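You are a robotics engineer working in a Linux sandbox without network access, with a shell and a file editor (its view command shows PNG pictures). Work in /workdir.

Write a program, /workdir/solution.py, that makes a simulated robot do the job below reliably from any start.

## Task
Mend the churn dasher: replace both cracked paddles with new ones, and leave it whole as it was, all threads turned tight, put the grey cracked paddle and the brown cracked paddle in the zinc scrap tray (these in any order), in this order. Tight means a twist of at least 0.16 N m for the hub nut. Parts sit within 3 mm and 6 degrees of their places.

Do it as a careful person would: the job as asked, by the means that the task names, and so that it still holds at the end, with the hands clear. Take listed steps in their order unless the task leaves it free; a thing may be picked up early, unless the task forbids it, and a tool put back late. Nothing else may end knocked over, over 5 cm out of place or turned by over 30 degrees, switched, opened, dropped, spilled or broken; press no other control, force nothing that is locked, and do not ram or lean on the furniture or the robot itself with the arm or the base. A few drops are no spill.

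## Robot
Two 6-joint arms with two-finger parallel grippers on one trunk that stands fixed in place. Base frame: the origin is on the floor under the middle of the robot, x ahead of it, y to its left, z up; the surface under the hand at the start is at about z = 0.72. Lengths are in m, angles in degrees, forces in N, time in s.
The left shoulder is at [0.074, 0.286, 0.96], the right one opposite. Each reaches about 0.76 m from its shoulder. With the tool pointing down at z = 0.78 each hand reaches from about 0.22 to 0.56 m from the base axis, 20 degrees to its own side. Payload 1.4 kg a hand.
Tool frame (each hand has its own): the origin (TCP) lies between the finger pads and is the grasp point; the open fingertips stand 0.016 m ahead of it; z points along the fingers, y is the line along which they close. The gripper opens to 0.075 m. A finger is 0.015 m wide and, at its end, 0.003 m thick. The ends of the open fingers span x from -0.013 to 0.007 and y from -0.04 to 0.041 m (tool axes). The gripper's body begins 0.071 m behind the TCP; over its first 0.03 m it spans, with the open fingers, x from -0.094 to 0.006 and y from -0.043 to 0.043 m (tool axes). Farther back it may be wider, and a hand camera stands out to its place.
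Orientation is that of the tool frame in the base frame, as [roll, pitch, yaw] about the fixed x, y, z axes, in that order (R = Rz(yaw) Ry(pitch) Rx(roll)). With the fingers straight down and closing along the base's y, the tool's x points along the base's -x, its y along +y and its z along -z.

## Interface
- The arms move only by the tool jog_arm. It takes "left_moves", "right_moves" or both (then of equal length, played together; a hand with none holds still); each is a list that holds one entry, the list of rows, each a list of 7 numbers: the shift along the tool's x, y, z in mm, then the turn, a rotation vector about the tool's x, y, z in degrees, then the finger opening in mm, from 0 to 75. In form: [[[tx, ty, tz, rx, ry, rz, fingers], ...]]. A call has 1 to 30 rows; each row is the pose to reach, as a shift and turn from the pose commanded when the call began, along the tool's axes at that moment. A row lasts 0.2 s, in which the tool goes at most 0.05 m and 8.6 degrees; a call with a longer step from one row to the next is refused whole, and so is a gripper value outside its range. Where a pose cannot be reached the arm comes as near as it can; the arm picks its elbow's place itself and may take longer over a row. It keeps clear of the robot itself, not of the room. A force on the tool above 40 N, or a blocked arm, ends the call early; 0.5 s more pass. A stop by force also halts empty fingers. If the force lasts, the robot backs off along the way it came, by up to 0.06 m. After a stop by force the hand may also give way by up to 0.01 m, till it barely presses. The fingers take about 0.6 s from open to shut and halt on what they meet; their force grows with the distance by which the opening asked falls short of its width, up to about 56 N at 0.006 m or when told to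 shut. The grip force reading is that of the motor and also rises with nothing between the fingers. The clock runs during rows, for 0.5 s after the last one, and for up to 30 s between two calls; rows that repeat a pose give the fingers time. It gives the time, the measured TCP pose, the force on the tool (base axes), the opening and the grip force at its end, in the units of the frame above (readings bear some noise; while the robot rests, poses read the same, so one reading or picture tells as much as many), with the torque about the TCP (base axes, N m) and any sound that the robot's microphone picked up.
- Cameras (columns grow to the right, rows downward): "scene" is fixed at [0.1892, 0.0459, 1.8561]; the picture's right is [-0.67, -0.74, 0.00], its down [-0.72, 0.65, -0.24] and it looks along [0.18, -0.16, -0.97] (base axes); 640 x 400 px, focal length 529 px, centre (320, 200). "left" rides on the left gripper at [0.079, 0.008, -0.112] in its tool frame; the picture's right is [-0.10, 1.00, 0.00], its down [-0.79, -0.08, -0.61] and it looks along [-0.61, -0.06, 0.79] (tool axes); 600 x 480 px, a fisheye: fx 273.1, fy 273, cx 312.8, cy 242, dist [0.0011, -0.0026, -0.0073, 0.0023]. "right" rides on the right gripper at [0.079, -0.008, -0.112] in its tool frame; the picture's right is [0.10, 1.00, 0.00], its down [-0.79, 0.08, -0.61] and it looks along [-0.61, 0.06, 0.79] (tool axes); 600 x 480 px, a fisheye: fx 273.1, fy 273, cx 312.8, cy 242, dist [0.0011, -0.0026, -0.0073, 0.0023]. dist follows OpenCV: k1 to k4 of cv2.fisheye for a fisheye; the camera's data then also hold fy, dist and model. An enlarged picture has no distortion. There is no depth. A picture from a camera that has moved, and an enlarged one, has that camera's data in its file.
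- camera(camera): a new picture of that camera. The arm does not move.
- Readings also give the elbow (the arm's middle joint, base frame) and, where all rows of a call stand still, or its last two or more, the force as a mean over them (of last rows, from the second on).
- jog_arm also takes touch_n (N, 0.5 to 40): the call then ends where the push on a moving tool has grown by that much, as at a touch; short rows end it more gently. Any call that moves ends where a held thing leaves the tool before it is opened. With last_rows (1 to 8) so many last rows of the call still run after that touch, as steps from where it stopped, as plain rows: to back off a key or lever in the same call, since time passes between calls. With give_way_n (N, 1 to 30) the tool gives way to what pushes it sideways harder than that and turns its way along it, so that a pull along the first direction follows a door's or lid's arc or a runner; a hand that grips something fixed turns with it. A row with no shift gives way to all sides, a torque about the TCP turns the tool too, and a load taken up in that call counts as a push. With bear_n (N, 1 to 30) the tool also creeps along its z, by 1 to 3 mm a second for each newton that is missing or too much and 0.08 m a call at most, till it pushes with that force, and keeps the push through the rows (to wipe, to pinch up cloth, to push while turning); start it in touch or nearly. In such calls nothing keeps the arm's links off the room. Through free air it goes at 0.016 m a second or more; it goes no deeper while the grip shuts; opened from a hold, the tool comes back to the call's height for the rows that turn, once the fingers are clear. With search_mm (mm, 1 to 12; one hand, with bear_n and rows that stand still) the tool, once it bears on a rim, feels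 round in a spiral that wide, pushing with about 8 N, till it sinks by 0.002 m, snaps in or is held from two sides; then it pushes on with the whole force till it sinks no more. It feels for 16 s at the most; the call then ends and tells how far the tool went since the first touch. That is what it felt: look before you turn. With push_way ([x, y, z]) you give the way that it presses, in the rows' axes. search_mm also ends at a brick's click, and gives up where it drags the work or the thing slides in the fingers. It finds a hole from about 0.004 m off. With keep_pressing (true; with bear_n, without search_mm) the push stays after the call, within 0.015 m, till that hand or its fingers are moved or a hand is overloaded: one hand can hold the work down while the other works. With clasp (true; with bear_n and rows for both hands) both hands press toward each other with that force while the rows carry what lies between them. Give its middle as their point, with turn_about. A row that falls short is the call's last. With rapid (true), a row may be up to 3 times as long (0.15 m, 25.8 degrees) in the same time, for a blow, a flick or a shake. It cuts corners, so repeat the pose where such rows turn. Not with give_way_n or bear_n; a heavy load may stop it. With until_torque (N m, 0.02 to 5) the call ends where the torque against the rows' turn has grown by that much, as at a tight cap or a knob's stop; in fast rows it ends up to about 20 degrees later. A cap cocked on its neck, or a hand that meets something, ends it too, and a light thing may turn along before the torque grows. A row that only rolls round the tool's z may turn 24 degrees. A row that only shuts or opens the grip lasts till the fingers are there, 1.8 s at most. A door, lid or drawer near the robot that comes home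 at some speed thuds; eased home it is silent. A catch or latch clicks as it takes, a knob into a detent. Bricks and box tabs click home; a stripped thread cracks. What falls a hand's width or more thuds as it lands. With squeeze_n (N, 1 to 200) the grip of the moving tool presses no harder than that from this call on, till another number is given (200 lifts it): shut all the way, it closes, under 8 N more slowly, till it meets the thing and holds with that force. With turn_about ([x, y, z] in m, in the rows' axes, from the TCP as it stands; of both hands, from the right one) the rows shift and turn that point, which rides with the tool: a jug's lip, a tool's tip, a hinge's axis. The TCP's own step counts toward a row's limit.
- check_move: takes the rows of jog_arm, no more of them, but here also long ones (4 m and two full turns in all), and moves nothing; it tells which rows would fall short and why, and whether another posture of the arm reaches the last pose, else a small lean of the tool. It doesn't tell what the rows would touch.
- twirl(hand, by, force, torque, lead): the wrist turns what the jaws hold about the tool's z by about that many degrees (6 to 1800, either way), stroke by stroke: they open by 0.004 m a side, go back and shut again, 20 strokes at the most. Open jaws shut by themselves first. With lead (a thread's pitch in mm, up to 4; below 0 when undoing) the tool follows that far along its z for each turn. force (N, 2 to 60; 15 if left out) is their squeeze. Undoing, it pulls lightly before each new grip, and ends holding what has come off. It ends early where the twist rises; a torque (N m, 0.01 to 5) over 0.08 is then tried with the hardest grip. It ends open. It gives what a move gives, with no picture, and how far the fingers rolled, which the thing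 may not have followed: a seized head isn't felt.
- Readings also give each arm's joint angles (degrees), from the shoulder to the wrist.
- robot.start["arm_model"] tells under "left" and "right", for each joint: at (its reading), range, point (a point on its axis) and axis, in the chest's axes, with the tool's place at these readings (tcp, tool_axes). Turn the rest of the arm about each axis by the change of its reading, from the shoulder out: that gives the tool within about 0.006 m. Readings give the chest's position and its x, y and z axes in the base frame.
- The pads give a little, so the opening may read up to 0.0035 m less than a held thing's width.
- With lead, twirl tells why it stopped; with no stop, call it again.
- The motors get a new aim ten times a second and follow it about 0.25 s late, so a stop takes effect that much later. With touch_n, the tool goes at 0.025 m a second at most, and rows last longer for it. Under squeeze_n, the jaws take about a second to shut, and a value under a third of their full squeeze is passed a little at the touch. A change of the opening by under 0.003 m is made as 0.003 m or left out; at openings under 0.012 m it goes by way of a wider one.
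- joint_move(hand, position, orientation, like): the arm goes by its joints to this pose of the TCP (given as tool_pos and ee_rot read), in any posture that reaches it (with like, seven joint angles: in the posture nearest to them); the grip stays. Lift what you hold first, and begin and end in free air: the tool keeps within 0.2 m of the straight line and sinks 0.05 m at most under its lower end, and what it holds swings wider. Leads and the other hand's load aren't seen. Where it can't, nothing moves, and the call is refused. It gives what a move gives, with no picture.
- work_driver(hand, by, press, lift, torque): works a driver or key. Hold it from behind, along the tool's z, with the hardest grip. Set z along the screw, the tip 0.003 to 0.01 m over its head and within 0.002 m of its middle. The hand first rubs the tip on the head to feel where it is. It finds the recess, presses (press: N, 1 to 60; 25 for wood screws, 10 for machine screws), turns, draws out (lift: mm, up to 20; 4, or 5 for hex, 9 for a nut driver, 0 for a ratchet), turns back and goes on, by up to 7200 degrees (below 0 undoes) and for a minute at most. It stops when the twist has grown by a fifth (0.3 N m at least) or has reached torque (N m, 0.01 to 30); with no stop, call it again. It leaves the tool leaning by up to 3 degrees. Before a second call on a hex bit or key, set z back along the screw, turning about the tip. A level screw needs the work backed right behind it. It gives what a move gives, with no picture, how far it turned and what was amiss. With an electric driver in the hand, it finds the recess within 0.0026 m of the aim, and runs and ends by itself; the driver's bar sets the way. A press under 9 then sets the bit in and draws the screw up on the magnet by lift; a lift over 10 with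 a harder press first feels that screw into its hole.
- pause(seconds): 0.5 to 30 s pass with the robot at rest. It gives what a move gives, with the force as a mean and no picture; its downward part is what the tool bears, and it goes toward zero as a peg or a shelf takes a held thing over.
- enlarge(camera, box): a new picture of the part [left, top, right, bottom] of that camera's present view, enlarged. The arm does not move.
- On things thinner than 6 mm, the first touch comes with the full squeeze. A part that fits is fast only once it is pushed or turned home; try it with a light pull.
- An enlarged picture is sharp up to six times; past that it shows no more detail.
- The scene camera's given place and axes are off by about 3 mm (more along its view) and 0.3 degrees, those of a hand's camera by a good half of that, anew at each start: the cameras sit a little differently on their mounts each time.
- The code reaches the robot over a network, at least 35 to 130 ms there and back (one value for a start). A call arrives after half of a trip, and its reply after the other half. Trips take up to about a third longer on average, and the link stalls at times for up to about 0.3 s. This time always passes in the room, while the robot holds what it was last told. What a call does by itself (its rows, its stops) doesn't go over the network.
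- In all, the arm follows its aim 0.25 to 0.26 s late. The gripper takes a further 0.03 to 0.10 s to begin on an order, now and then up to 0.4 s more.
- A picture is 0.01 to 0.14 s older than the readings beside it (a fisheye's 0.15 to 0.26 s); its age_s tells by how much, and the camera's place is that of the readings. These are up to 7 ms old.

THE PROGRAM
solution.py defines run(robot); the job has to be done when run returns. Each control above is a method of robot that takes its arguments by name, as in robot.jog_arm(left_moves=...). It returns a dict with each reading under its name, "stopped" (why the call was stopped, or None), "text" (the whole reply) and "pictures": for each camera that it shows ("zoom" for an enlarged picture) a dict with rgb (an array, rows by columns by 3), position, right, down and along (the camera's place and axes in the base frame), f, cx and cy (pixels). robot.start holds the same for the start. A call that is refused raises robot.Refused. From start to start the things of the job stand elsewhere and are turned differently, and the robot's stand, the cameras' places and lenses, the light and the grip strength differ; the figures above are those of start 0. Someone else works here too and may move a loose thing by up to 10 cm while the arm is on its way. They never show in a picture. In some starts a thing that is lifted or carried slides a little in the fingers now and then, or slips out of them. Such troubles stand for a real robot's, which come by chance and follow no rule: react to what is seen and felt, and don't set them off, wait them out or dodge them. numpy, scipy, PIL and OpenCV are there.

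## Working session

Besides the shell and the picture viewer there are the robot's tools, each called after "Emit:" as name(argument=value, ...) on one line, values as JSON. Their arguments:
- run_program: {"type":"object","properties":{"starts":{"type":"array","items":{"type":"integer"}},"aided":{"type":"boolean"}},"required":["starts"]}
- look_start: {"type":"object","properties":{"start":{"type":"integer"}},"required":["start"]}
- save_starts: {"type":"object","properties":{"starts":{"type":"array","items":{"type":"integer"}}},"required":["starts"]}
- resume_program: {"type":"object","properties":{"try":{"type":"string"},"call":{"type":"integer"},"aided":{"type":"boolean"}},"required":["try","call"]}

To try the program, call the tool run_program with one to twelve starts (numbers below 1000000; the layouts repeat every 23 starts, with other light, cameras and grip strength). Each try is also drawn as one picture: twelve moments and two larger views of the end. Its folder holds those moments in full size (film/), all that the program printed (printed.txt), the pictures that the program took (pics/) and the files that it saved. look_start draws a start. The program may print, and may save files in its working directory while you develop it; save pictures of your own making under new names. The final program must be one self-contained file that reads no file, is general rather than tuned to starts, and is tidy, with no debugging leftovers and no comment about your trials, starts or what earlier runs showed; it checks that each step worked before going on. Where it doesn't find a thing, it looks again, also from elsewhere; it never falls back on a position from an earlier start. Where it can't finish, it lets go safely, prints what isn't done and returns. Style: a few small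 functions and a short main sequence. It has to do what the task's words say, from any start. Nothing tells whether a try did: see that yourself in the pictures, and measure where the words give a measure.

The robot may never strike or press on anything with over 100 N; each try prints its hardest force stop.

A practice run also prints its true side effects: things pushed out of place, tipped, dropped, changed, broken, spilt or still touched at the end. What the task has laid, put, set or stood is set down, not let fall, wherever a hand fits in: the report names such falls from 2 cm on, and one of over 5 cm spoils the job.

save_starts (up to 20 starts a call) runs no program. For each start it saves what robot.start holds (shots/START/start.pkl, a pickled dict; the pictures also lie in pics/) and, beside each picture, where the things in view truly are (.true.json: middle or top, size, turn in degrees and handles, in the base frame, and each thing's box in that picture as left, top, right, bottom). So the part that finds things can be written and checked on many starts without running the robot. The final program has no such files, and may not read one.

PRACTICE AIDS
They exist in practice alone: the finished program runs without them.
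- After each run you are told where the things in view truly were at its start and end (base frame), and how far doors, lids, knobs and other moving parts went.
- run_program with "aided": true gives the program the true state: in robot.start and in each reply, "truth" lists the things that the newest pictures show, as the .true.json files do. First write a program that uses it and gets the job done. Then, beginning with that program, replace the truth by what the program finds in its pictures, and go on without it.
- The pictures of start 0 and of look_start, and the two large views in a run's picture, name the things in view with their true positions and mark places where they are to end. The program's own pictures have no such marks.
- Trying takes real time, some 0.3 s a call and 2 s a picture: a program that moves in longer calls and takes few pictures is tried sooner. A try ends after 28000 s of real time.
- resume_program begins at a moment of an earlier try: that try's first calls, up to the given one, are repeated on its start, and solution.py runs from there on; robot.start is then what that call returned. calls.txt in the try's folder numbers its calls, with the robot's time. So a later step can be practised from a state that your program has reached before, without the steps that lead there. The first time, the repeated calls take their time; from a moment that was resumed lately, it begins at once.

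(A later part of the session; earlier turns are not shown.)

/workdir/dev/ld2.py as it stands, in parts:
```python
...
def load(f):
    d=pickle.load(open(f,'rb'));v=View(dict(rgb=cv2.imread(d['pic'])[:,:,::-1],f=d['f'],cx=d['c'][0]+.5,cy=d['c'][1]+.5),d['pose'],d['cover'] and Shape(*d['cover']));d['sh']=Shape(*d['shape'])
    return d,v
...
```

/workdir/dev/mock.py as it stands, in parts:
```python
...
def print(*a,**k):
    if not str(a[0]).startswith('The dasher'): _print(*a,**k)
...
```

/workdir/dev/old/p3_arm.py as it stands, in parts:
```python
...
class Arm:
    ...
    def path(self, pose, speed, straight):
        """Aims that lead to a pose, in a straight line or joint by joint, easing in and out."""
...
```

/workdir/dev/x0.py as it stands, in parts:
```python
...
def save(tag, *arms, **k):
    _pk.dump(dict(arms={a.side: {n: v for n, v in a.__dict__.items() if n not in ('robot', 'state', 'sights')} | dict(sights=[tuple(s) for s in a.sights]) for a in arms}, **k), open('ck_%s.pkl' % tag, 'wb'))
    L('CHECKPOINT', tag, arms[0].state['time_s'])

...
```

Emit:
run_program(starts=[250,253,254,255,256,257,258,259,260,261,262,263])

```text
start 250: the program ran to its end; ended at 663 s after 393 calls; force stops 0; side effects: none; picture: runs/027_start250/film.png
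truly, at the start (base frame, m): paddle middle [0.475, 0.321, 0.777], turned -13.0 degrees; paddle middle [0.537, -0.162, 0.809], turned -45.0 degrees; paddle middle [0.537, -0.098, 0.809], turned 45.0 degrees; paddle middle [0.461, 0.262, 0.777], turned -13.0 degrees; hub nut middle [0.505, -0.13, 0.866], turned -90.0 degrees; cracked paddle middle [0.473, -0.162, 0.809], turned -135.0 degrees; cracked paddle middle [0.473, -0.098, 0.809], turned 135.0 degrees; scrap tray top [0.501, 0.078, 0.724], turned 36.0 degrees; dasher hub middle [0.505, -0.13, 0.795], turned -90.0 degrees; paddle rest middle [0.468, 0.291, 0.737], turned -103.0 degrees; zinc scrap tray middle [0.501, 0.078, 0.735], turned 36.0 degrees
truly, at the end (base frame, m): paddle middle [0.474, -0.098, 0.809], turned 135.0 degrees; paddle middle [0.537, -0.162, 0.809], turned -45.0 degrees; paddle middle [0.537, -0.098, 0.809], turned 45.0 degrees; paddle middle [0.474, -0.162, 0.809], turned -135.0 degrees; hub nut middle [0.505, -0.13, 0.866], turned -178.0 degrees; cracked paddle middle [0.532, 0.103, 0.73], turned 36.0 degrees; cracked paddle middle [0.468, 0.056, 0.73], turned 36.0 degrees; scrap tray top [0.505, 0.078, 0.724], turned 36.0 degrees; paddle rest middle [0.468, 0.291, 0.737], turned -103.0 degrees
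The dasher is mended and the cracked paddles lie in the tray.

start 253: the program ran to its end; ended at 685 s after 394 calls; force stops 0; side effects: none; picture: runs/027_start253/film.png
truly, at the start (base frame, m): paddle middle [0.385, 0.294, 0.777], turned -17.0 degrees; paddle middle [0.537, -0.262, 0.809], turned -45.0 degrees; paddle middle [0.537, -0.198, 0.809], turned 45.0 degrees; paddle middle [0.367, 0.237, 0.777], turned -17.0 degrees; hub nut middle [0.505, -0.23, 0.866], turned -90.0 degrees; cracked paddle middle [0.473, -0.262, 0.809], turned -135.0 degrees; cracked paddle middle [0.473, -0.198, 0.809], turned 135.0 degrees; scrap tray top [0.575, -0.013, 0.724], turned 56.0 degrees; paddle rest middle [0.376, 0.265, 0.737], turned -107.0 degrees; zinc scrap tray middle [0.575, -0.013, 0.735], turned 56.0 degrees; dasher hub middle [0.505, -0.23, 0.795], turned -90.0 degrees
truly, at the end (base frame, m): paddle middle [0.473, -0.198, 0.809], turned 135.0 degrees; paddle middle [0.537, -0.262, 0.809], turned -45.0 degrees; paddle middle [0.537, -0.198, 0.809], turned 45.0 degrees; paddle middle [0.474, -0.262, 0.809], turned -135.0 degrees; hub nut middle [0.505, -0.23, 0.865], turned 130.0 degrees; cracked paddle middle [0.599, 0.013, 0.73], turned 56.0 degrees; cracked paddle middle [0.557, -0.054, 0.73], turned -124.0 degrees; scrap tray top [0.575, -0.013, 0.724], turned 56.0 degrees; paddle rest middle [0.376, 0.265, 0.737], turned -107.0 degrees; dasher hub middle [0.505, -0.23, 0.795], turned -90.0 degrees
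The dasher is mended and the cracked paddles lie in the tray.

start 254: the program ran to its end; ended at 648 s after 357 calls; force stops 0; side effects: none; picture: runs/027_start254/film.png
truly, at the start (base frame, m): paddle middle [0.506, 0.214, 0.777], turned -31.0 degrees; paddle middle [0.487, -0.362, 0.809], turned -45.0 degrees; paddle middle [0.487, -0.298, 0.809], turned 45.0 degrees; paddle middle [0.475, 0.163, 0.777], turned -31.0 degrees; hub nut middle [0.455, -0.33, 0.866], turned -90.0 degrees; cracked paddle middle [0.423, -0.362, 0.809], turned -135.0 degrees; cracked paddle middle [0.423, -0.298, 0.809], turned 135.0 degrees; scrap tray top [0.583, -0.128, 0.724], turned 86.0 degrees; dasher hub middle [0.455, -0.33, 0.795], turned -90.0 degrees; paddle rest middle [0.49, 0.188, 0.737], turned -121.0 degrees; zinc scrap tray middle [0.583, -0.128, 0.735], turned 86.0 degrees
truly, at the end (base frame, m): paddle middle [0.424, -0.298, 0.809], turned 135.0 degrees; paddle middle [0.487, -0.362, 0.809], turned -45.0 degrees; paddle middle [0.487, -0.298, 0.809], turned 45.0 degrees; paddle middle [0.424, -0.362, 0.809], turned -135.0 degrees; hub nut middle [0.455, -0.33, 0.865], turned -105.0 degrees; cracked paddle middle [0.573, -0.163, 0.73], turned -95.0 degrees; cracked paddle middle [0.58, -0.083, 0.73], turned -94.0 degrees; scrap tray top [0.584, -0.128, 0.724], turned 86.0 degrees; dasher hub middle [0.455, -0.33, 0.795], turned -90.0 degrees; green t-shirt middle [0.411, 0.775, 0.722], its own corners (two of the hem, then the upper outer ends) [[0.18, 0.942, 0.722], [0.18, 0.609, 0.722], [0.526, 0.523, 0.723], [0.526, 1.027, 0.723]], the middle of its top edge [0.614, 0.775, 0.722], 100% lying open
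The dasher is mended and the cracked paddles lie in the tray.

start 255: the program ran to its end; ended at 631 s after 359 calls; force stops 0; side effects: none; picture: runs/027_start255/film.png
truly, at the start (base frame, m): paddle middle [0.487, 0.169, 0.777], turned 13.0 degrees; paddle middle [0.537, -0.362, 0.809], turned -45.0 degrees; paddle middle [0.537, -0.298, 0.809], turned 45.0 degrees; paddle middle [0.5, 0.111, 0.777], turned 13.0 degrees; hub nut middle [0.505, -0.33, 0.866], turned -90.0 degrees; cracked paddle middle [0.473, -0.362, 0.809], turned -135.0 degrees; cracked paddle middle [0.473, -0.298, 0.809], turned 135.0 degrees; scrap tray top [0.486, -0.121, 0.724], turned -113.0 degrees; dasher hub middle [0.505, -0.33, 0.795], turned -90.0 degrees; paddle rest middle [0.493, 0.14, 0.737], turned -77.0 degrees; zinc scrap tray middle [0.486, -0.121, 0.735], turned -113.0 degrees
truly, at the end (base frame, m): paddle middle [0.474, -0.298, 0.809], turned 135.0 degrees; paddle middle [0.537, -0.362, 0.809], turned -45.0 degrees; paddle middle [0.537, -0.298, 0.809], turned 45.0 degrees; paddle middle [0.473, -0.362, 0.809], turned -135.0 degrees; hub nut middle [0.505, -0.33, 0.865], turned -165.0 degrees; cracked paddle middle [0.468, -0.157, 0.73], turned 68.0 degrees; cracked paddle middle [0.501, -0.085, 0.73], turned -113.0 degrees; scrap tray top [0.487, -0.12, 0.724], turned -113.0 degrees; dasher hub middle [0.505, -0.33, 0.795], turned -90.0 degrees; green t-shirt middle [0.461, 0.775, 0.722], its own corners (two of the hem, then the upper outer ends) [[0.23, 0.942, 0.722], [0.23, 0.609, 0.722], [0.576, 0.523, 0.723], [0.576, 1.027, 0.723]], the middle of its top edge [0.664, 0.775, 0.722], 100% lying open
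The dasher is mended and the cracked paddles lie in the tray.

start 256: the program ran to its end; ended at 650 s after 351 calls; force stops 0; side effects: none; picture: runs/027_start256/film.png
truly, at the start (base frame, m): paddle middle [0.539, 0.236, 0.777], turned -23.0 degrees; paddle middle [0.487, -0.262, 0.809], turned -45.0 degrees; paddle middle [0.487, -0.198, 0.809], turned 45.0 degrees; paddle middle [0.516, 0.18, 0.777], turned -23.0 degrees; hub nut middle [0.455, -0.23, 0.866], turned -90.0 degrees; cracked paddle middle [0.423, -0.262, 0.809], turned -135.0 degrees; cracked paddle middle [0.423, -0.198, 0.809], turned 135.0 degrees; scrap tray top [0.315, -0.016, 0.724], turned -143.0 degrees; dasher hub middle [0.455, -0.23, 0.795], turned -90.0 degrees; zinc scrap tray middle [0.315, -0.016, 0.735], turned -143.0 degrees; paddle rest middle [0.527, 0.208, 0.737], turned -113.0 degrees
truly, at the end (base frame, m): paddle middle [0.423, -0.198, 0.809], turned 135.0 degrees; paddle middle [0.487, -0.262, 0.809], turned -45.0 degrees; paddle middle [0.487, -0.198, 0.809], turned 45.0 degrees; paddle middle [0.423, -0.262, 0.809], turned -135.0 degrees; hub nut middle [0.455, -0.23, 0.866], turned 67.0 degrees; cracked paddle middle [0.264, -0.041, 0.73], turned 36.0 degrees; cracked paddle middle [0.341, -0.003, 0.73], turned 36.0 degrees; scrap tray top [0.314, -0.017, 0.724], turned -143.0 degrees; dasher hub middle [0.455, -0.23, 0.795], turned -90.0 degrees
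The dasher is mended and the cracked paddles lie in the tray.

start 257: the program ran to its end; ended at 871 s after 512 calls; force stops 0; side effects: none; picture: runs/027_start257/film.png
truly, at the start (base frame, m): paddle middle [0.513, 0.265, 0.777], turned 3.0 degrees; paddle middle [0.487, -0.312, 0.809], turned -45.0 degrees; paddle middle [0.487, -0.248, 0.809], turned 45.0 degrees; paddle middle [0.516, 0.205, 0.777], turned 3.0 degrees; hub nut middle [0.455, -0.28, 0.866], turned -90.0 degrees; cracked paddle middle [0.423, -0.312, 0.809], turned -135.0 degrees; cracked paddle middle [0.423, -0.248, 0.809], turned 135.0 degrees; scrap tray top [0.464, -0.053, 0.724], turned -135.0 degrees; paddle rest middle [0.514, 0.235, 0.737], turned -87.0 degrees; dasher hub middle [0.455, -0.28, 0.795], turned -90.0 degrees
truly, at the end (base frame, m): paddle middle [0.424, -0.248, 0.809], turned 135.0 degrees; paddle middle [0.487, -0.312, 0.809], turned -45.0 degrees; paddle middle [0.487, -0.248, 0.809], turned 45.0 degrees; paddle middle [0.424, -0.312, 0.809], turned -135.0 degrees; hub nut middle [0.455, -0.28, 0.866], turned -109.0 degrees; cracked paddle middle [0.431, -0.078, 0.73], turned 45.0 degrees; cracked paddle middle [0.497, -0.034, 0.73], turned -135.0 degrees; scrap tray top [0.464, -0.053, 0.724], turned -135.0 degrees; dasher hub middle [0.455, -0.28, 0.795], turned -90.0 degrees; green t-shirt middle [0.411, 0.825, 0.722], its own corners (two of the hem, then the upper outer ends) [[0.18, 0.992, 0.722], [0.18, 0.659, 0.722], [0.526, 0.573, 0.723], [0.526, 1.077, 0.723]], the middle of its top edge [0.614, 0.825, 0.722], 100% lying open
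The dasher is mended and the cracked paddles lie in the tray.

start 258: the program ran to its end; ended at 653 s after 375 calls; force stops 0; side effects: none; picture: runs/027_start258/film.png
truly, at the start (base frame, m): paddle middle [0.518, 0.263, 0.777], turned 14.0 degrees; paddle middle [0.537, -0.262, 0.809], turned -45.0 degrees; paddle middle [0.537, -0.198, 0.809], turned 45.0 degrees; paddle middle [0.532, 0.205, 0.777], turned 14.0 degrees; hub nut middle [0.505, -0.23, 0.866], turned -90.0 degrees; cracked paddle middle [0.473, -0.262, 0.809], turned -135.0 degrees; cracked paddle middle [0.473, -0.198, 0.809], turned 135.0 degrees; scrap tray top [0.521, -0.026, 0.724], turned -14.0 degrees; paddle rest middle [0.525, 0.234, 0.737], turned -76.0 degrees
truly, at the end (base frame, m): paddle middle [0.474, -0.198, 0.809], turned 135.0 degrees; paddle middle [0.537, -0.262, 0.809], turned -45.0 degrees; paddle middle [0.537, -0.198, 0.809], turned 45.0 degrees; paddle middle [0.474, -0.262, 0.809], turned -135.0 degrees; hub nut middle [0.505, -0.23, 0.866], turned 128.0 degrees; cracked paddle middle [0.561, -0.052, 0.742], turned -104.0 degrees; cracked paddle middle [0.556, -0.05, 0.73], turned 77.0 degrees; scrap tray top [0.521, -0.026, 0.724], turned -14.0 degrees; dasher hub middle [0.505, -0.23, 0.795], turned -90.0 degrees
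The dasher is mended and the cracked paddles lie in the tray.

start 259: the program ran to its end; ended at 693 s after 384 calls; force stops 0; side effects: none; picture: runs/027_start259/film.png
truly, at the start (base frame, m): paddle middle [0.575, 0.231, 0.777], turned 8.0 degrees; paddle middle [0.537, -0.312, 0.809], turned -45.0 degrees; paddle middle [0.537, -0.248, 0.809], turned 45.0 degrees; paddle middle [0.583, 0.172, 0.777], turned 8.0 degrees; hub nut middle [0.505, -0.28, 0.866], turned -90.0 degrees; cracked paddle middle [0.473, -0.312, 0.809], turned -135.0 degrees; cracked paddle middle [0.473, -0.248, 0.809], turned 135.0 degrees; scrap tray top [0.45, -0.067, 0.724], turned -108.0 degrees; paddle rest middle [0.578, 0.201, 0.737], turned -82.0 degrees; dasher hub middle [0.505, -0.28, 0.795], turned -90.0 degrees
truly, at the end (base frame, m): paddle middle [0.474, -0.248, 0.809], turned 135.0 degrees; paddle middle [0.537, -0.312, 0.809], turned -45.0 degrees; paddle middle [0.537, -0.248, 0.809], turned 45.0 degrees; paddle middle [0.473, -0.312, 0.809], turned -135.0 degrees; hub nut middle [0.505, -0.28, 0.865], turned 121.0 degrees; cracked paddle middle [0.437, -0.105, 0.73], turned -109.0 degrees; cracked paddle middle [0.473, -0.032, 0.73], turned -108.0 degrees; scrap tray top [0.45, -0.068, 0.724], turned -108.0 degrees; dasher hub middle [0.505, -0.28, 0.795], turned -90.0 degrees
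The dasher is mended and the cracked paddles lie in the tray.

start 260: the program ran to its end; ended at 653 s after 391 calls; force stops 0; side effects: none; picture: runs/027_start260/film.png
truly, at the start (base frame, m): paddle middle [0.375, 0.293, 0.777], turned 18.0 degrees; paddle middle [0.537, -0.262, 0.809], turned -45.0 degrees; paddle middle [0.537, -0.198, 0.809], turned 45.0 degrees; paddle middle [0.393, 0.236, 0.777], turned 18.0 degrees; hub nut middle [0.505, -0.23, 0.866], turned -90.0 degrees; cracked paddle middle [0.473, -0.262, 0.809], turned -135.0 degrees; cracked paddle middle [0.473, -0.198, 0.809], turned 135.0 degrees; scrap tray top [0.572, 0.014, 0.724], turned -42.0 degrees; dasher hub middle [0.505, -0.23, 0.795], turned -90.0 degrees; paddle rest middle [0.384, 0.264, 0.737], turned -72.0 degrees; zinc scrap tray middle [0.572, 0.014, 0.735], turned -42.0 degrees
truly, at the end (base frame, m): paddle middle [0.474, -0.198, 0.809], turned 135.0 degrees; paddle middle [0.537, -0.262, 0.809], turned -45.0 degrees; paddle middle [0.537, -0.198, 0.809], turned 45.0 degrees; paddle middle [0.473, -0.261, 0.809], turned -135.0 degrees; hub nut middle [0.505, -0.23, 0.865], turned 127.0 degrees; cracked paddle middle [0.617, 0.0, 0.73], turned -42.0 degrees; cracked paddle middle [0.548, 0.046, 0.73], turned 138.0 degrees; scrap tray top [0.572, 0.015, 0.724], turned -42.0 degrees; paddle rest middle [0.383, 0.266, 0.737], turned -72.0 degrees; dasher hub middle [0.505, -0.23, 0.795], turned -90.0 degrees
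The dasher is mended and the cracked paddles lie in the tray.

start 261: the program ran to its end; ended at 640 s after 372 calls; force stops 0; side effects: none; picture: runs/027_start261/film.png
truly, at the start (base frame, m): paddle middle [0.391, 0.247, 0.777], turned -35.0 degrees; paddle middle [0.537, -0.262, 0.809], turned -45.0 degrees; paddle middle [0.537, -0.198, 0.809], turned 45.0 degrees; paddle middle [0.356, 0.198, 0.777], turned -35.0 degrees; hub nut middle [0.505, -0.23, 0.866], turned -90.0 degrees; cracked paddle middle [0.473, -0.262, 0.809], turned -135.0 degrees; cracked paddle middle [0.473, -0.198, 0.809], turned 135.0 degrees; scrap tray top [0.587, -0.055, 0.724], turned 179.0 degrees; paddle rest middle [0.373, 0.222, 0.737], turned -125.0 degrees; zinc scrap tray middle [0.587, -0.055, 0.735], turned 179.0 degrees; dasher hub middle [0.505, -0.23, 0.795], turned -90.0 degrees
truly, at the end (base frame, m): paddle middle [0.474, -0.198, 0.809], turned 135.0 degrees; paddle middle [0.537, -0.262, 0.809], turned -45.0 degrees; paddle middle [0.537, -0.198, 0.809], turned 45.0 degrees; paddle middle [0.473, -0.261, 0.809], turned -135.0 degrees; hub nut middle [0.505, -0.23, 0.866], turned 129.0 degrees; cracked paddle middle [0.563, -0.064, 0.742], turned -92.0 degrees; cracked paddle middle [0.567, -0.052, 0.73], turned 119.0 degrees; scrap tray top [0.587, -0.055, 0.724], turned 178.0 degrees; paddle rest middle [0.373, 0.222, 0.737], turned -125.0 degrees; dasher hub middle [0.505, -0.23, 0.795], turned -90.0 degrees
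The dasher is mended and the cracked paddles lie in the tray.

start 262: the program ran to its end; ended at 705 s after 420 calls; force stops 0; side effects: none; picture: runs/027_start262/film.png
truly, at the start (base frame, m): paddle middle [0.458, 0.363, 0.777], turned -25.0 degrees; paddle middle [0.487, -0.212, 0.809], turned -45.0 degrees; paddle middle [0.487, -0.148, 0.809], turned 45.0 degrees; paddle middle [0.433, 0.309, 0.777], turned -25.0 degrees; hub nut middle [0.455, -0.18, 0.866], turned -90.0 degrees; cracked paddle middle [0.423, -0.212, 0.809], turned -135.0 degrees; cracked paddle middle [0.423, -0.148, 0.809], turned 135.0 degrees; scrap tray top [0.372, 0.04, 0.724], turned 122.0 degrees; zinc scrap tray middle [0.372, 0.04, 0.735], turned 122.0 degrees; paddle rest middle [0.445, 0.336, 0.737], turned -115.0 degrees; dasher hub middle [0.455, -0.18, 0.795], turned -90.0 degrees
truly, at the end (base frame, m): paddle middle [0.424, -0.148, 0.809], turned 135.0 degrees; paddle middle [0.486, -0.212, 0.809], turned -45.0 degrees; paddle middle [0.487, -0.148, 0.809], turned 45.0 degrees; paddle middle [0.423, -0.211, 0.809], turned -135.0 degrees; hub nut middle [0.455, -0.18, 0.865], turned 141.0 degrees; cracked paddle middle [0.384, 0.112, 0.73], turned -54.0 degrees; cracked paddle middle [0.416, 0.025, 0.73], turned -56.0 degrees; scrap tray top [0.398, 0.058, 0.724], turned 125.0 degrees; paddle rest middle [0.445, 0.335, 0.737], turned -115.0 degrees; dasher hub middle [0.455, -0.18, 0.795], turned -90.0 degrees
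The dasher is mended and the cracked paddles lie in the tray.

start 263: the program ran to its end; ended at 623 s after 346 calls; force stops 0; side effects: none; picture: runs/027_start263/film.png
truly, at the start (base frame, m): paddle middle [0.376, 0.319, 0.777], turned -2.0 degrees; paddle middle [0.487, -0.212, 0.809], turned -45.0 degrees; paddle middle [0.487, -0.148, 0.809], turned 45.0 degrees; paddle middle [0.374, 0.259, 0.777], turned -2.0 degrees; hub nut middle [0.455, -0.18, 0.866], turned -90.0 degrees; cracked paddle middle [0.423, -0.212, 0.809], turned -135.0 degrees; cracked paddle middle [0.423, -0.148, 0.809], turned 135.0 degrees; scrap tray top [0.408, 0.064, 0.724], turned 79.0 degrees; zinc scrap tray middle [0.408, 0.064, 0.735], turned 79.0 degrees; paddle rest middle [0.375, 0.289, 0.737], turned -92.0 degrees; dasher hub middle [0.455, -0.18, 0.795], turned -90.0 degrees
truly, at the end (base frame, m): paddle middle [0.424, -0.148, 0.809], turned 135.0 degrees; paddle middle [0.487, -0.212, 0.809], turned -45.0 degrees; paddle middle [0.487, -0.148, 0.809], turned 45.0 degrees; paddle middle [0.423, -0.211, 0.809], turned -135.0 degrees; hub nut middle [0.455, -0.18, 0.866], turned -149.0 degrees; cracked paddle middle [0.404, 0.033, 0.73], turned -100.0 degrees; cracked paddle middle [0.426, 0.104, 0.73], turned -104.0 degrees; scrap tray top [0.408, 0.064, 0.724], turned 79.0 degrees; paddle rest middle [0.375, 0.289, 0.737], turned -92.0 degrees; dasher hub middle [0.455, -0.18, 0.795], turned -90.0 degrees
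The dasher is mended and the cracked paddles lie in the tray.
```

View /workdir/runs/027_start262/film.png

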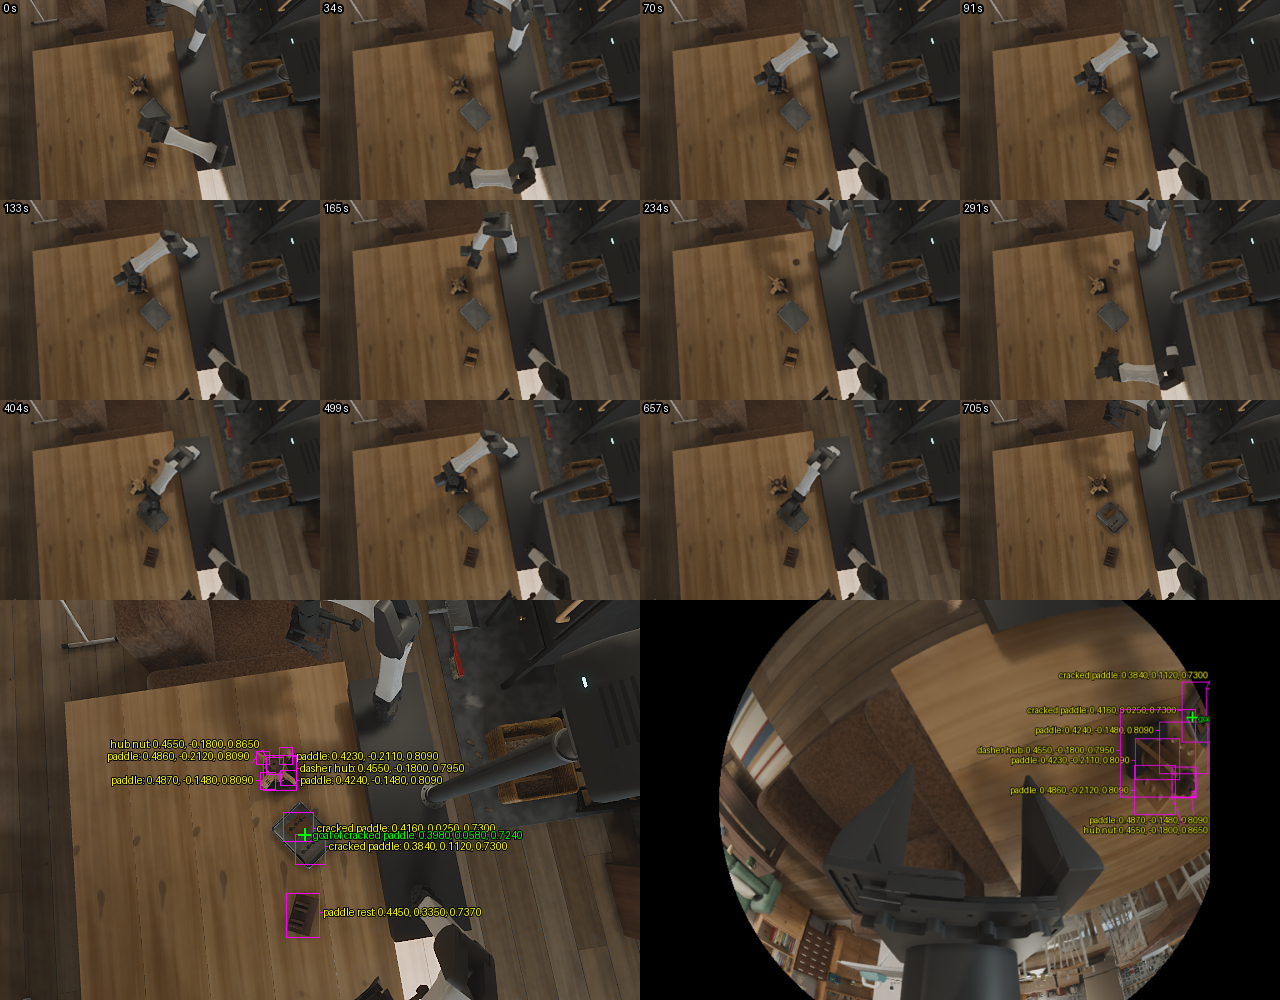

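View /workdir/runs/027_start257/film.png

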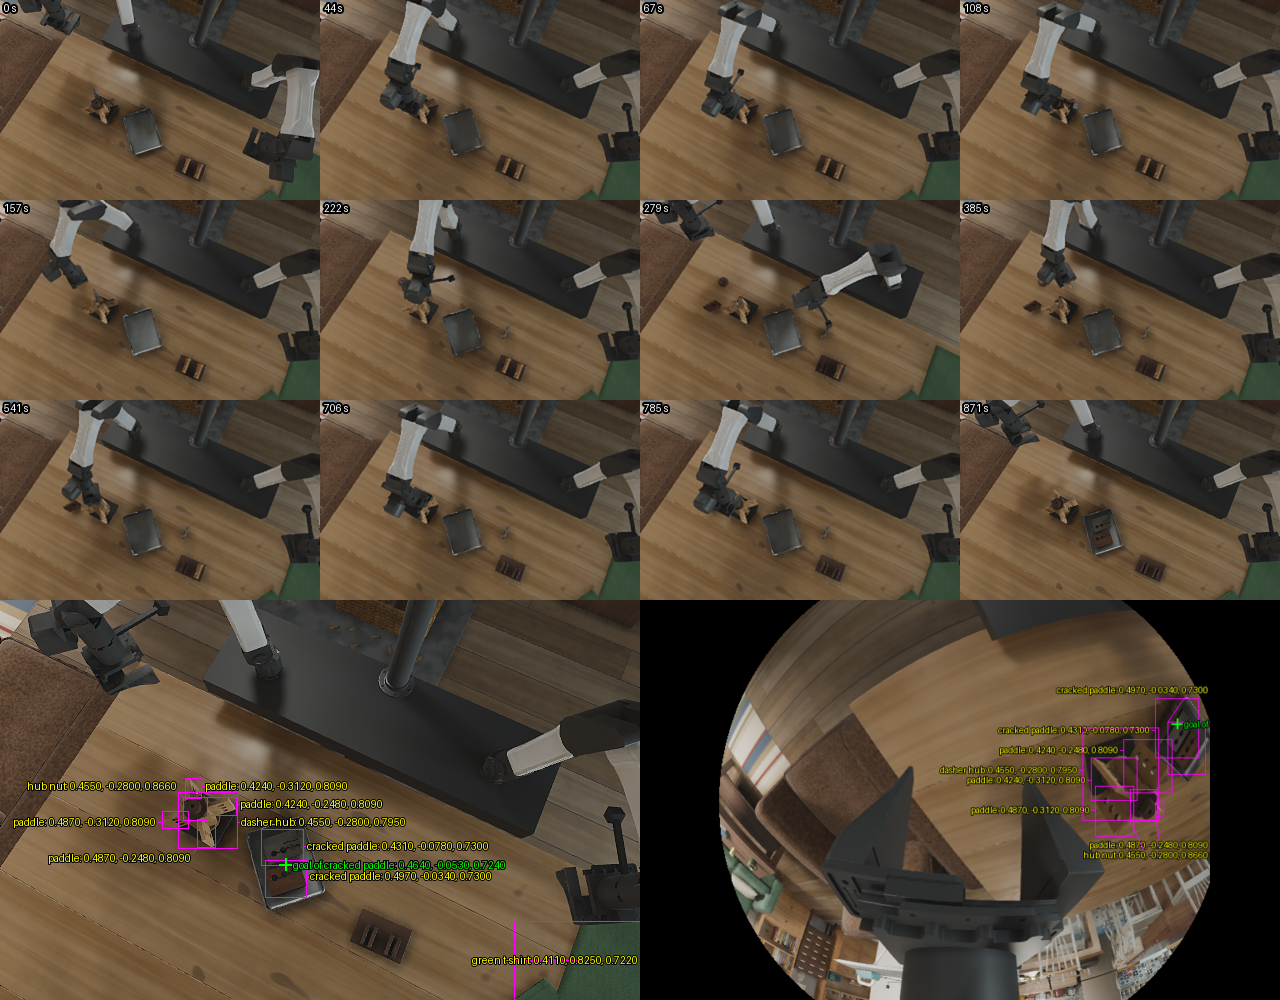

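```bash
cd /workdir/runs; ls 027_start262 027_start262/film; ls 027_start262/pics | wc -l; head -30 027_start262/calls.txt | cut -c1-200; for d in 027_start*; do echo $d $(grep -c joint_move $d/calls.txt) $(grep -c -i "scene" $d/calls.txt); done
```

```text
027_start262:
calls.txt
film
film.png
pics
printed.txt
solution.py

027_start262/film:
00_0s.png
01_34s.png
02_70s.png
03_91s.png
04_133s.png
05_165s.png
06_234s.png
07_291s.png
08_404s.png
09_499s.png
10_657s.png
11_705s.png
156
1 0.9 s joint_move
2 2.5 s joint_move
3 2.5 s enlarge
4 9.1 s enlarge
5 9.7 s enlarge
6 11.1 s enlarge
7 11.4 s enlarge
8 20.5 s enlarge
9 23.8 s jog_arm
10 24.8 s pause
11 24.9 s enlarge
12 29.3 s jog_arm
13 30.4 s pause
14 30.4 s enlarge
15 34.4 s jog_arm
16 35.4 s pause
17 35.5 s enlarge
18 39.5 s jog_arm
19 43.0 s jog_arm
20 44.0 s pause
21 44.0 s enlarge
22 48.6 s jog_arm
23 49.6 s pause
24 49.6 s enlarge
25 53.7 s jog_arm
26 54.7 s pause
27 54.8 s enlarge
28 58.4 s jog_arm
29 59.4 s pause
30 59.4 s enlarge
027_start250 4 0
027_start253 4 0
027_start254 4 0
027_start255 4 0
027_start256 4 0
027_start257 12 0
027_start258 6 0
027_start259 6 0
027_start260 4 0
027_start261 4 0
027_start262 10 0
027_start263 4 0
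```

```bash
cd /workdir; python3 - <<'E'
from PIL import Image, ImageDraw
import glob
fs=sorted(glob.glob('runs/027_start262/film/*.png'))
ims=[Image.open(f).convert('RGB') for f in fs]
print(ims[0].size)
W=Image.new('RGB',(4*400,3*400))
for i,(im,f) in enumerate(zip(ims,fs)):
    s=im.size[0]/640
    c=im.crop([int(v*s) for v in (235,150,375,290)]).resize((400,400),Image.LANCZOS).point(lambda v:min(255,int(v*1.8)))
    d=ImageDraw.Draw(c); d.text((4,4),f.split('/')[-1],fill='yellow'); d.line((200,0,200,400),fill='cyan'); d.line((0,230,400,230),fill='cyan')
    W.paste(c,(400*(i%4),400*(i//4)))
W.save('v/a.png')
E
for s in 257 258 259 262; do echo == $s; grep -n joint_move runs/027_start$s/calls.txt | tr '\n' ';'; echo; done; sed -n 335,420p runs/027_start262/calls.txt | tr '\n' ';'; ls runs/027_start262/pics | tail -50 | tr '\n' ' '
```

```text
(640, 400)
== 257
1:1 1.0 s joint_move;2:2 2.1 s joint_move;140:140 268.4 s joint_move;142:142 274.5 s joint_move;159:159 306.3 s joint_move;160:160 307.2 s joint_move;231:231 391.0 s joint_move;232:232 391.7 s joint_move;249:249 429.0 s joint_move;250:250 429.8 s joint_move;448:448 778.3 s joint_move;449:449 779.2 s joint_move;
== 258
1:1 0.9 s joint_move;2:2 1.9 s joint_move;211:211 370.2 s joint_move;212:212 371.0 s joint_move;312:312 561.6 s joint_move;313:313 562.3 s joint_move;
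== 259
1:1 1.0 s joint_move;2:2 2.2 s joint_move;103:103 207.0 s joint_move;104:104 207.9 s joint_move;320:320 599.9 s joint_move;321:321 600.7 s joint_move;
== 262
1:1 0.9 s joint_move;2:2 2.5 s joint_move;103:103 210.5 s joint_move;104:104 211.3 s joint_move;111:111 233.3 s joint_move;112:112 234.1 s joint_move;339:339 598.5 s joint_move;340:340 599.3 s joint_move;378:378 647.8 s joint_move;379:379 648.5 s joint_move;
335 592.0 s jog_arm;336 593.1 s jog_arm;337 594.2 s jog_arm;338 597.8 s jog_arm;339 598.5 s joint_move;340 599.3 s joint_move;341 602.9 s jog_arm;342 603.9 s pause;343 604.0 s enlarge;344 605.5 s enlarge;345 607.2 s jog_arm;346 607.9 s jog_arm;347 608.9 s jog_arm;348 609.6 s jog_arm;349 611.2 s jog_arm;350 612.3 s jog_arm;351 613.3 s jog_arm;352 614.2 s jog_arm;353 615.2 s jog_arm;354 616.1 s jog_arm;355 617.1 s jog_arm;356 618.0 s jog_arm;357 619.0 s jog_arm;358 620.1 s jog_arm;359 621.2 s jog_arm;360 625.3 s jog_arm;361 626.3 s pause;362 626.4 s enlarge;363 628.1 s jog_arm;364 628.8 s jog_arm;365 630.0 s jog_arm;366 630.7 s jog_arm;367 632.5 s jog_arm;368 633.2 s jog_arm;369 634.7 s jog_arm;370 636.4 s jog_arm;371 637.5 s pause;372 637.5 s enlarge;373 641.7 s jog_arm;374 642.7 s pause;375 642.8 s enlarge;376 643.8 s enlarge;377 647.0 s jog_arm;378 647.8 s joint_move;379 648.5 s joint_move;380 648.5 s enlarge;381 650.4 s enlarge;382 657.4 s jog_arm;383 658.4 s pause;384 658.4 s enlarge;385 659.4 s enlarge;386 660.9 s jog_arm;387 662.9 s jog_arm;388 663.6 s jog_arm;389 664.6 s jog_arm;390 665.7 s jog_arm;391 666.9 s jog_arm;392 667.9 s pause;393 667.9 s enlarge;394 672.8 s jog_arm;395 673.8 s pause;396 673.8 s enlarge;397 675.8 s jog_arm;398 676.5 s jog_arm;399 677.5 s jog_arm;400 678.2 s jog_arm;401 679.8 s jog_arm;402 681.2 s jog_arm;403 683.2 s jog_arm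;404 684.2 s pause;405 684.2 s enlarge;406 687.7 s jog_arm;407 688.7 s pause;408 688.8 s enlarge;409 690.0 s enlarge;410 691.4 s jog_arm;411 693.1 s jog_arm;412 693.9 s jog_arm;413 694.8 s jog_arm;414 695.9 s jog_arm;415 697.1 s jog_arm;416 698.1 s pause;417 698.2 s enlarge;418 704.9 s jog_arm;293_zoom.json 293_zoom.png 296_zoom.json 296_zoom.png 306_zoom.json 306_zoom.png 310_zoom.json 310_zoom.png 311_zoom.json 311_zoom.png 331_zoom.json 331_zoom.png 332_zoom.json 332_zoom.png 336_zoom.json 336_zoom.png 337_zoom.json 337_zoom.png 392_zoom.json 392_zoom.png 393_zoom.json 393_zoom.png 412_zoom.json 412_zoom.png 422_zoom.json 422_zoom.png 425_zoom.json 425_zoom.png 426_zoom.json 426_zoom.png 430_zoom.json 430_zoom.png 431_zoom.json 431_zoom.png 435_zoom.json 435_zoom.png 436_zoom.json 436_zoom.png 444_zoom.json 444_zoom.png 447_zoom.json 447_zoom.png 456_zoom.json 456_zoom.png 459_zoom.json 459_zoom.png 460_zoom.json 460_zoom.png 469_zoom.json 469_zoom.png 
```

View /workdir/v/a.png

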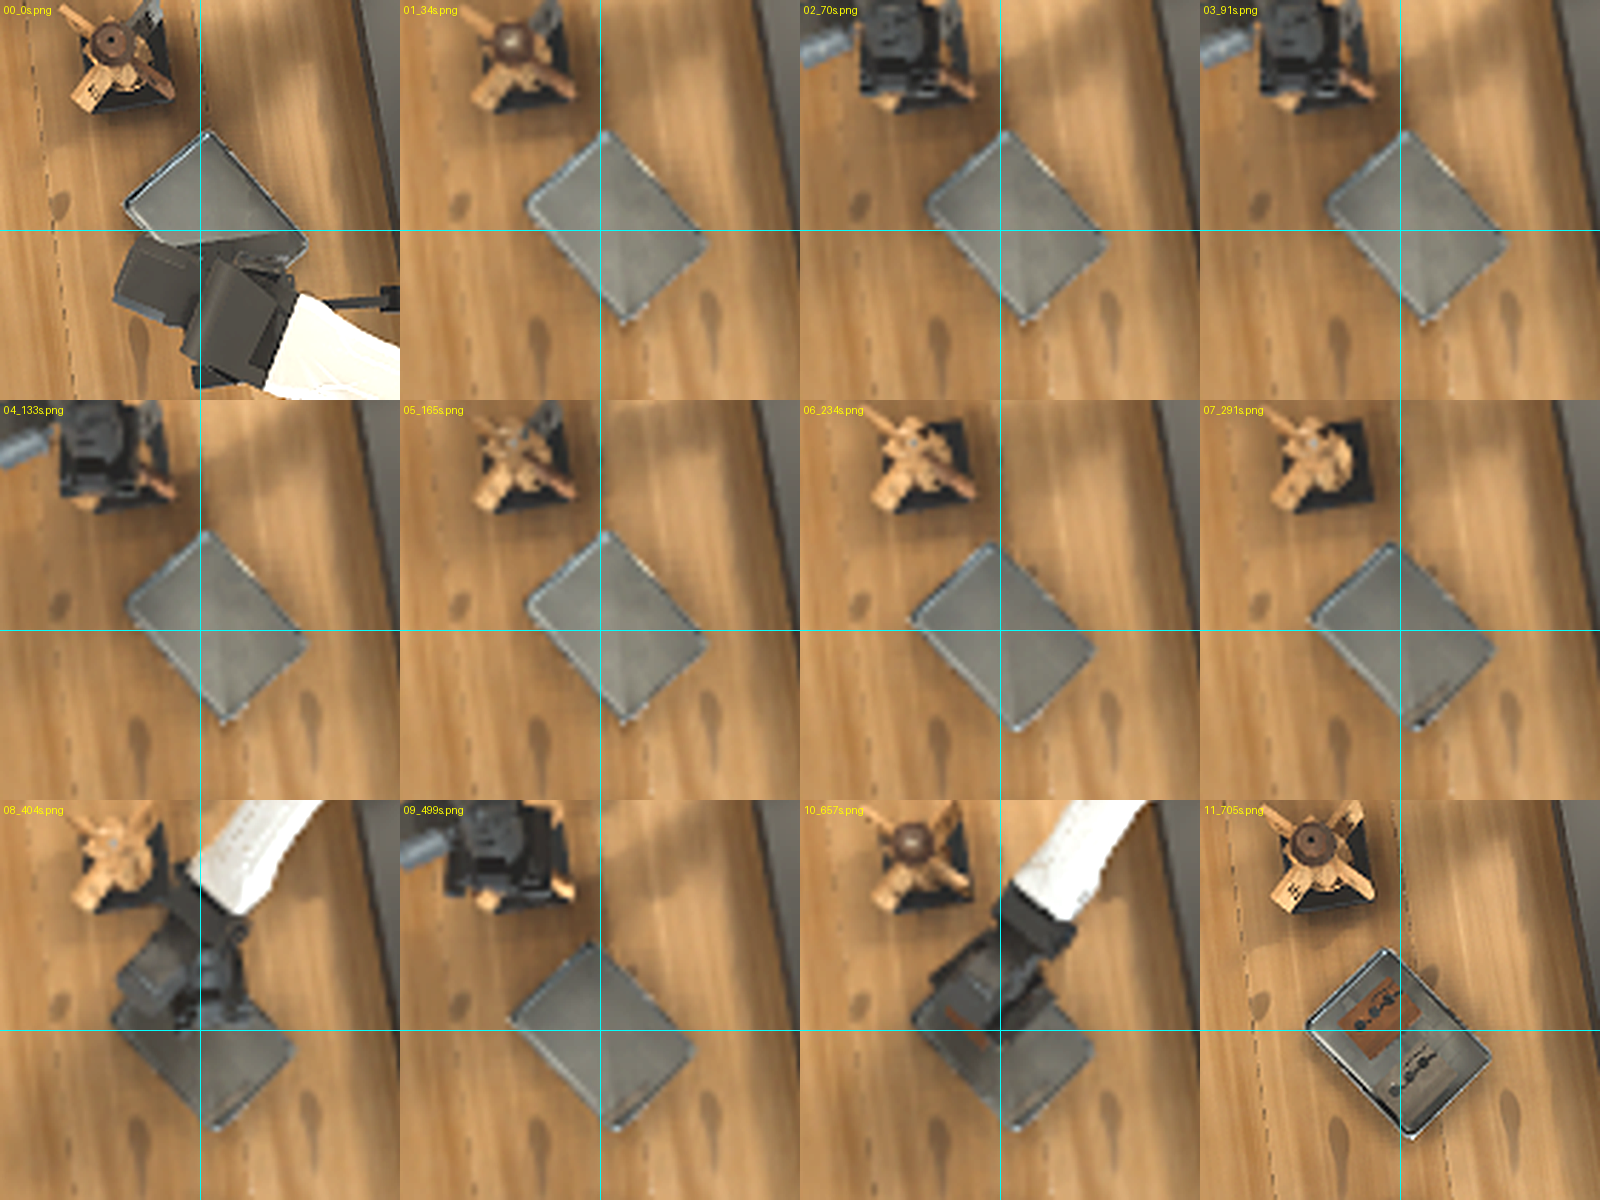

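```bash
cd /workdir; sed -n 78,125p runs/027_start262/calls.txt | tr '\n' ';'; echo; cat runs/027_start262/pics/$(ls runs/027_start262/pics | grep json | sed -n 20p); echo; python3 - <<'E'
from PIL import Image, ImageDraw
import glob, json, os
fs=sorted(glob.glob('runs/027_start262/pics/*.png'))
print([os.path.basename(f)[:-4] for f in fs])
E
```

```text
78 164.1 s jog_arm;79 165.4 s jog_arm;80 166.2 s jog_arm;81 167.1 s jog_arm;82 168.3 s jog_arm;83 169.4 s jog_arm;84 170.5 s pause;85 170.5 s enlarge;86 175.5 s jog_arm;87 176.5 s pause;88 176.6 s enlarge;89 178.2 s enlarge;90 180.4 s jog_arm;91 181.4 s jog_arm;92 182.9 s jog_arm;93 183.9 s jog_arm;94 186.8 s jog_arm;95 187.9 s pause;96 187.9 s enlarge;97 192.8 s jog_arm;98 193.9 s pause;99 193.9 s enlarge;100 196.4 s jog_arm;101 198.1 s jog_arm;102 209.7 s jog_arm;103 210.5 s joint_move;104 211.3 s joint_move;105 216.9 s jog_arm;106 217.9 s pause;107 218.0 s enlarge;108 220.2 s jog_arm;109 222.0 s jog_arm;110 232.6 s jog_arm;111 233.3 s joint_move;112 234.1 s joint_move;113 240.5 s jog_arm;114 241.6 s pause;115 241.6 s enlarge;116 244.1 s jog_arm;117 245.3 s jog_arm;118 246.0 s jog_arm;119 247.0 s jog_arm;120 248.2 s jog_arm;121 249.4 s jog_arm;122 250.4 s pause;123 250.4 s enlarge;124 258.8 s jog_arm;125 259.8 s pause;
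{"position": [0.2753, -0.4433, 0.903], "right": [-0.9311, 0.36, 0.0596], "down": [0.2821, 0.6063, 0.7435], "along": [0.2315, 0.7091, -0.6661], "f": 787.2, "cx": 283.7, "cy": 643.2, "age_s": 0.209}
['000_left', '000_right', '000_scene', '003_zoom', '004_zoom', '006_zoom', '007_zoom', '008_zoom', '009_zoom', '013_zoom', '017_zoom', '021_zoom', '026_zoom', '030_zoom', '034_zoom', '038_zoom', '039_zoom', '097_zoom', '100_zoom', '109_zoom', '113_zoom', '114_zoom', '122_zoom', '125_zoom', '136_zoom', '147_zoom', '156_zoom', '159_zoom', '160_zoom', '169_zoom', '173_zoom', '181_zoom', '186_zoom', '187_zoom', '195_zoom', '199_zoom', '207_zoom', '212_zoom', '220_zoom', '223_zoom', '224_zoom', '236_zoom', '237_zoom', '242_zoom', '243_zoom', '250_zoom', '253_zoom', '262_zoom', '266_zoom', '276_zoom', '279_zoom', '280_zoom', '292_zoom', '293_zoom', '296_zoom', '306_zoom', '310_zoom', '311_zoom', '331_zoom', '332_zoom', '336_zoom', '337_zoom', '392_zoom', '393_zoom', '412_zoom', '422_zoom', '425_zoom', '426_zoom', '430_zoom', '431_zoom', '435_zoom', '436_zoom', '444_zoom', '447_zoom', '456_zoom', '459_zoom', '460_zoom', '469_zoom']
```

```bash
cd /workdir; python3 - <<'E'
from PIL import Image, ImageDraw
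import glob, json, os
names=['109','113','114','122','125','136','147','156','159','160','169','173']
W=Image.new('RGB',(4*400,3*400))
for i,n in enumerate(names):
    f=f'runs/027_start262/pics/{n}_zoom'
    im=Image.open(f+'.png').convert('RGB'); im.thumbnail((400,400)); im=im.point(lambda v:min(255,int(v*1.6)))
    j=json.load(open(f+'.json'))
    d=ImageDraw.Draw(im); d.text((4,4),f"{n} {j['position']}",fill='yellow')
    W.paste(im,(400*(i%4),400*(i//4)))
W.save('v/a.png')
E
```

```text
(no output)
```

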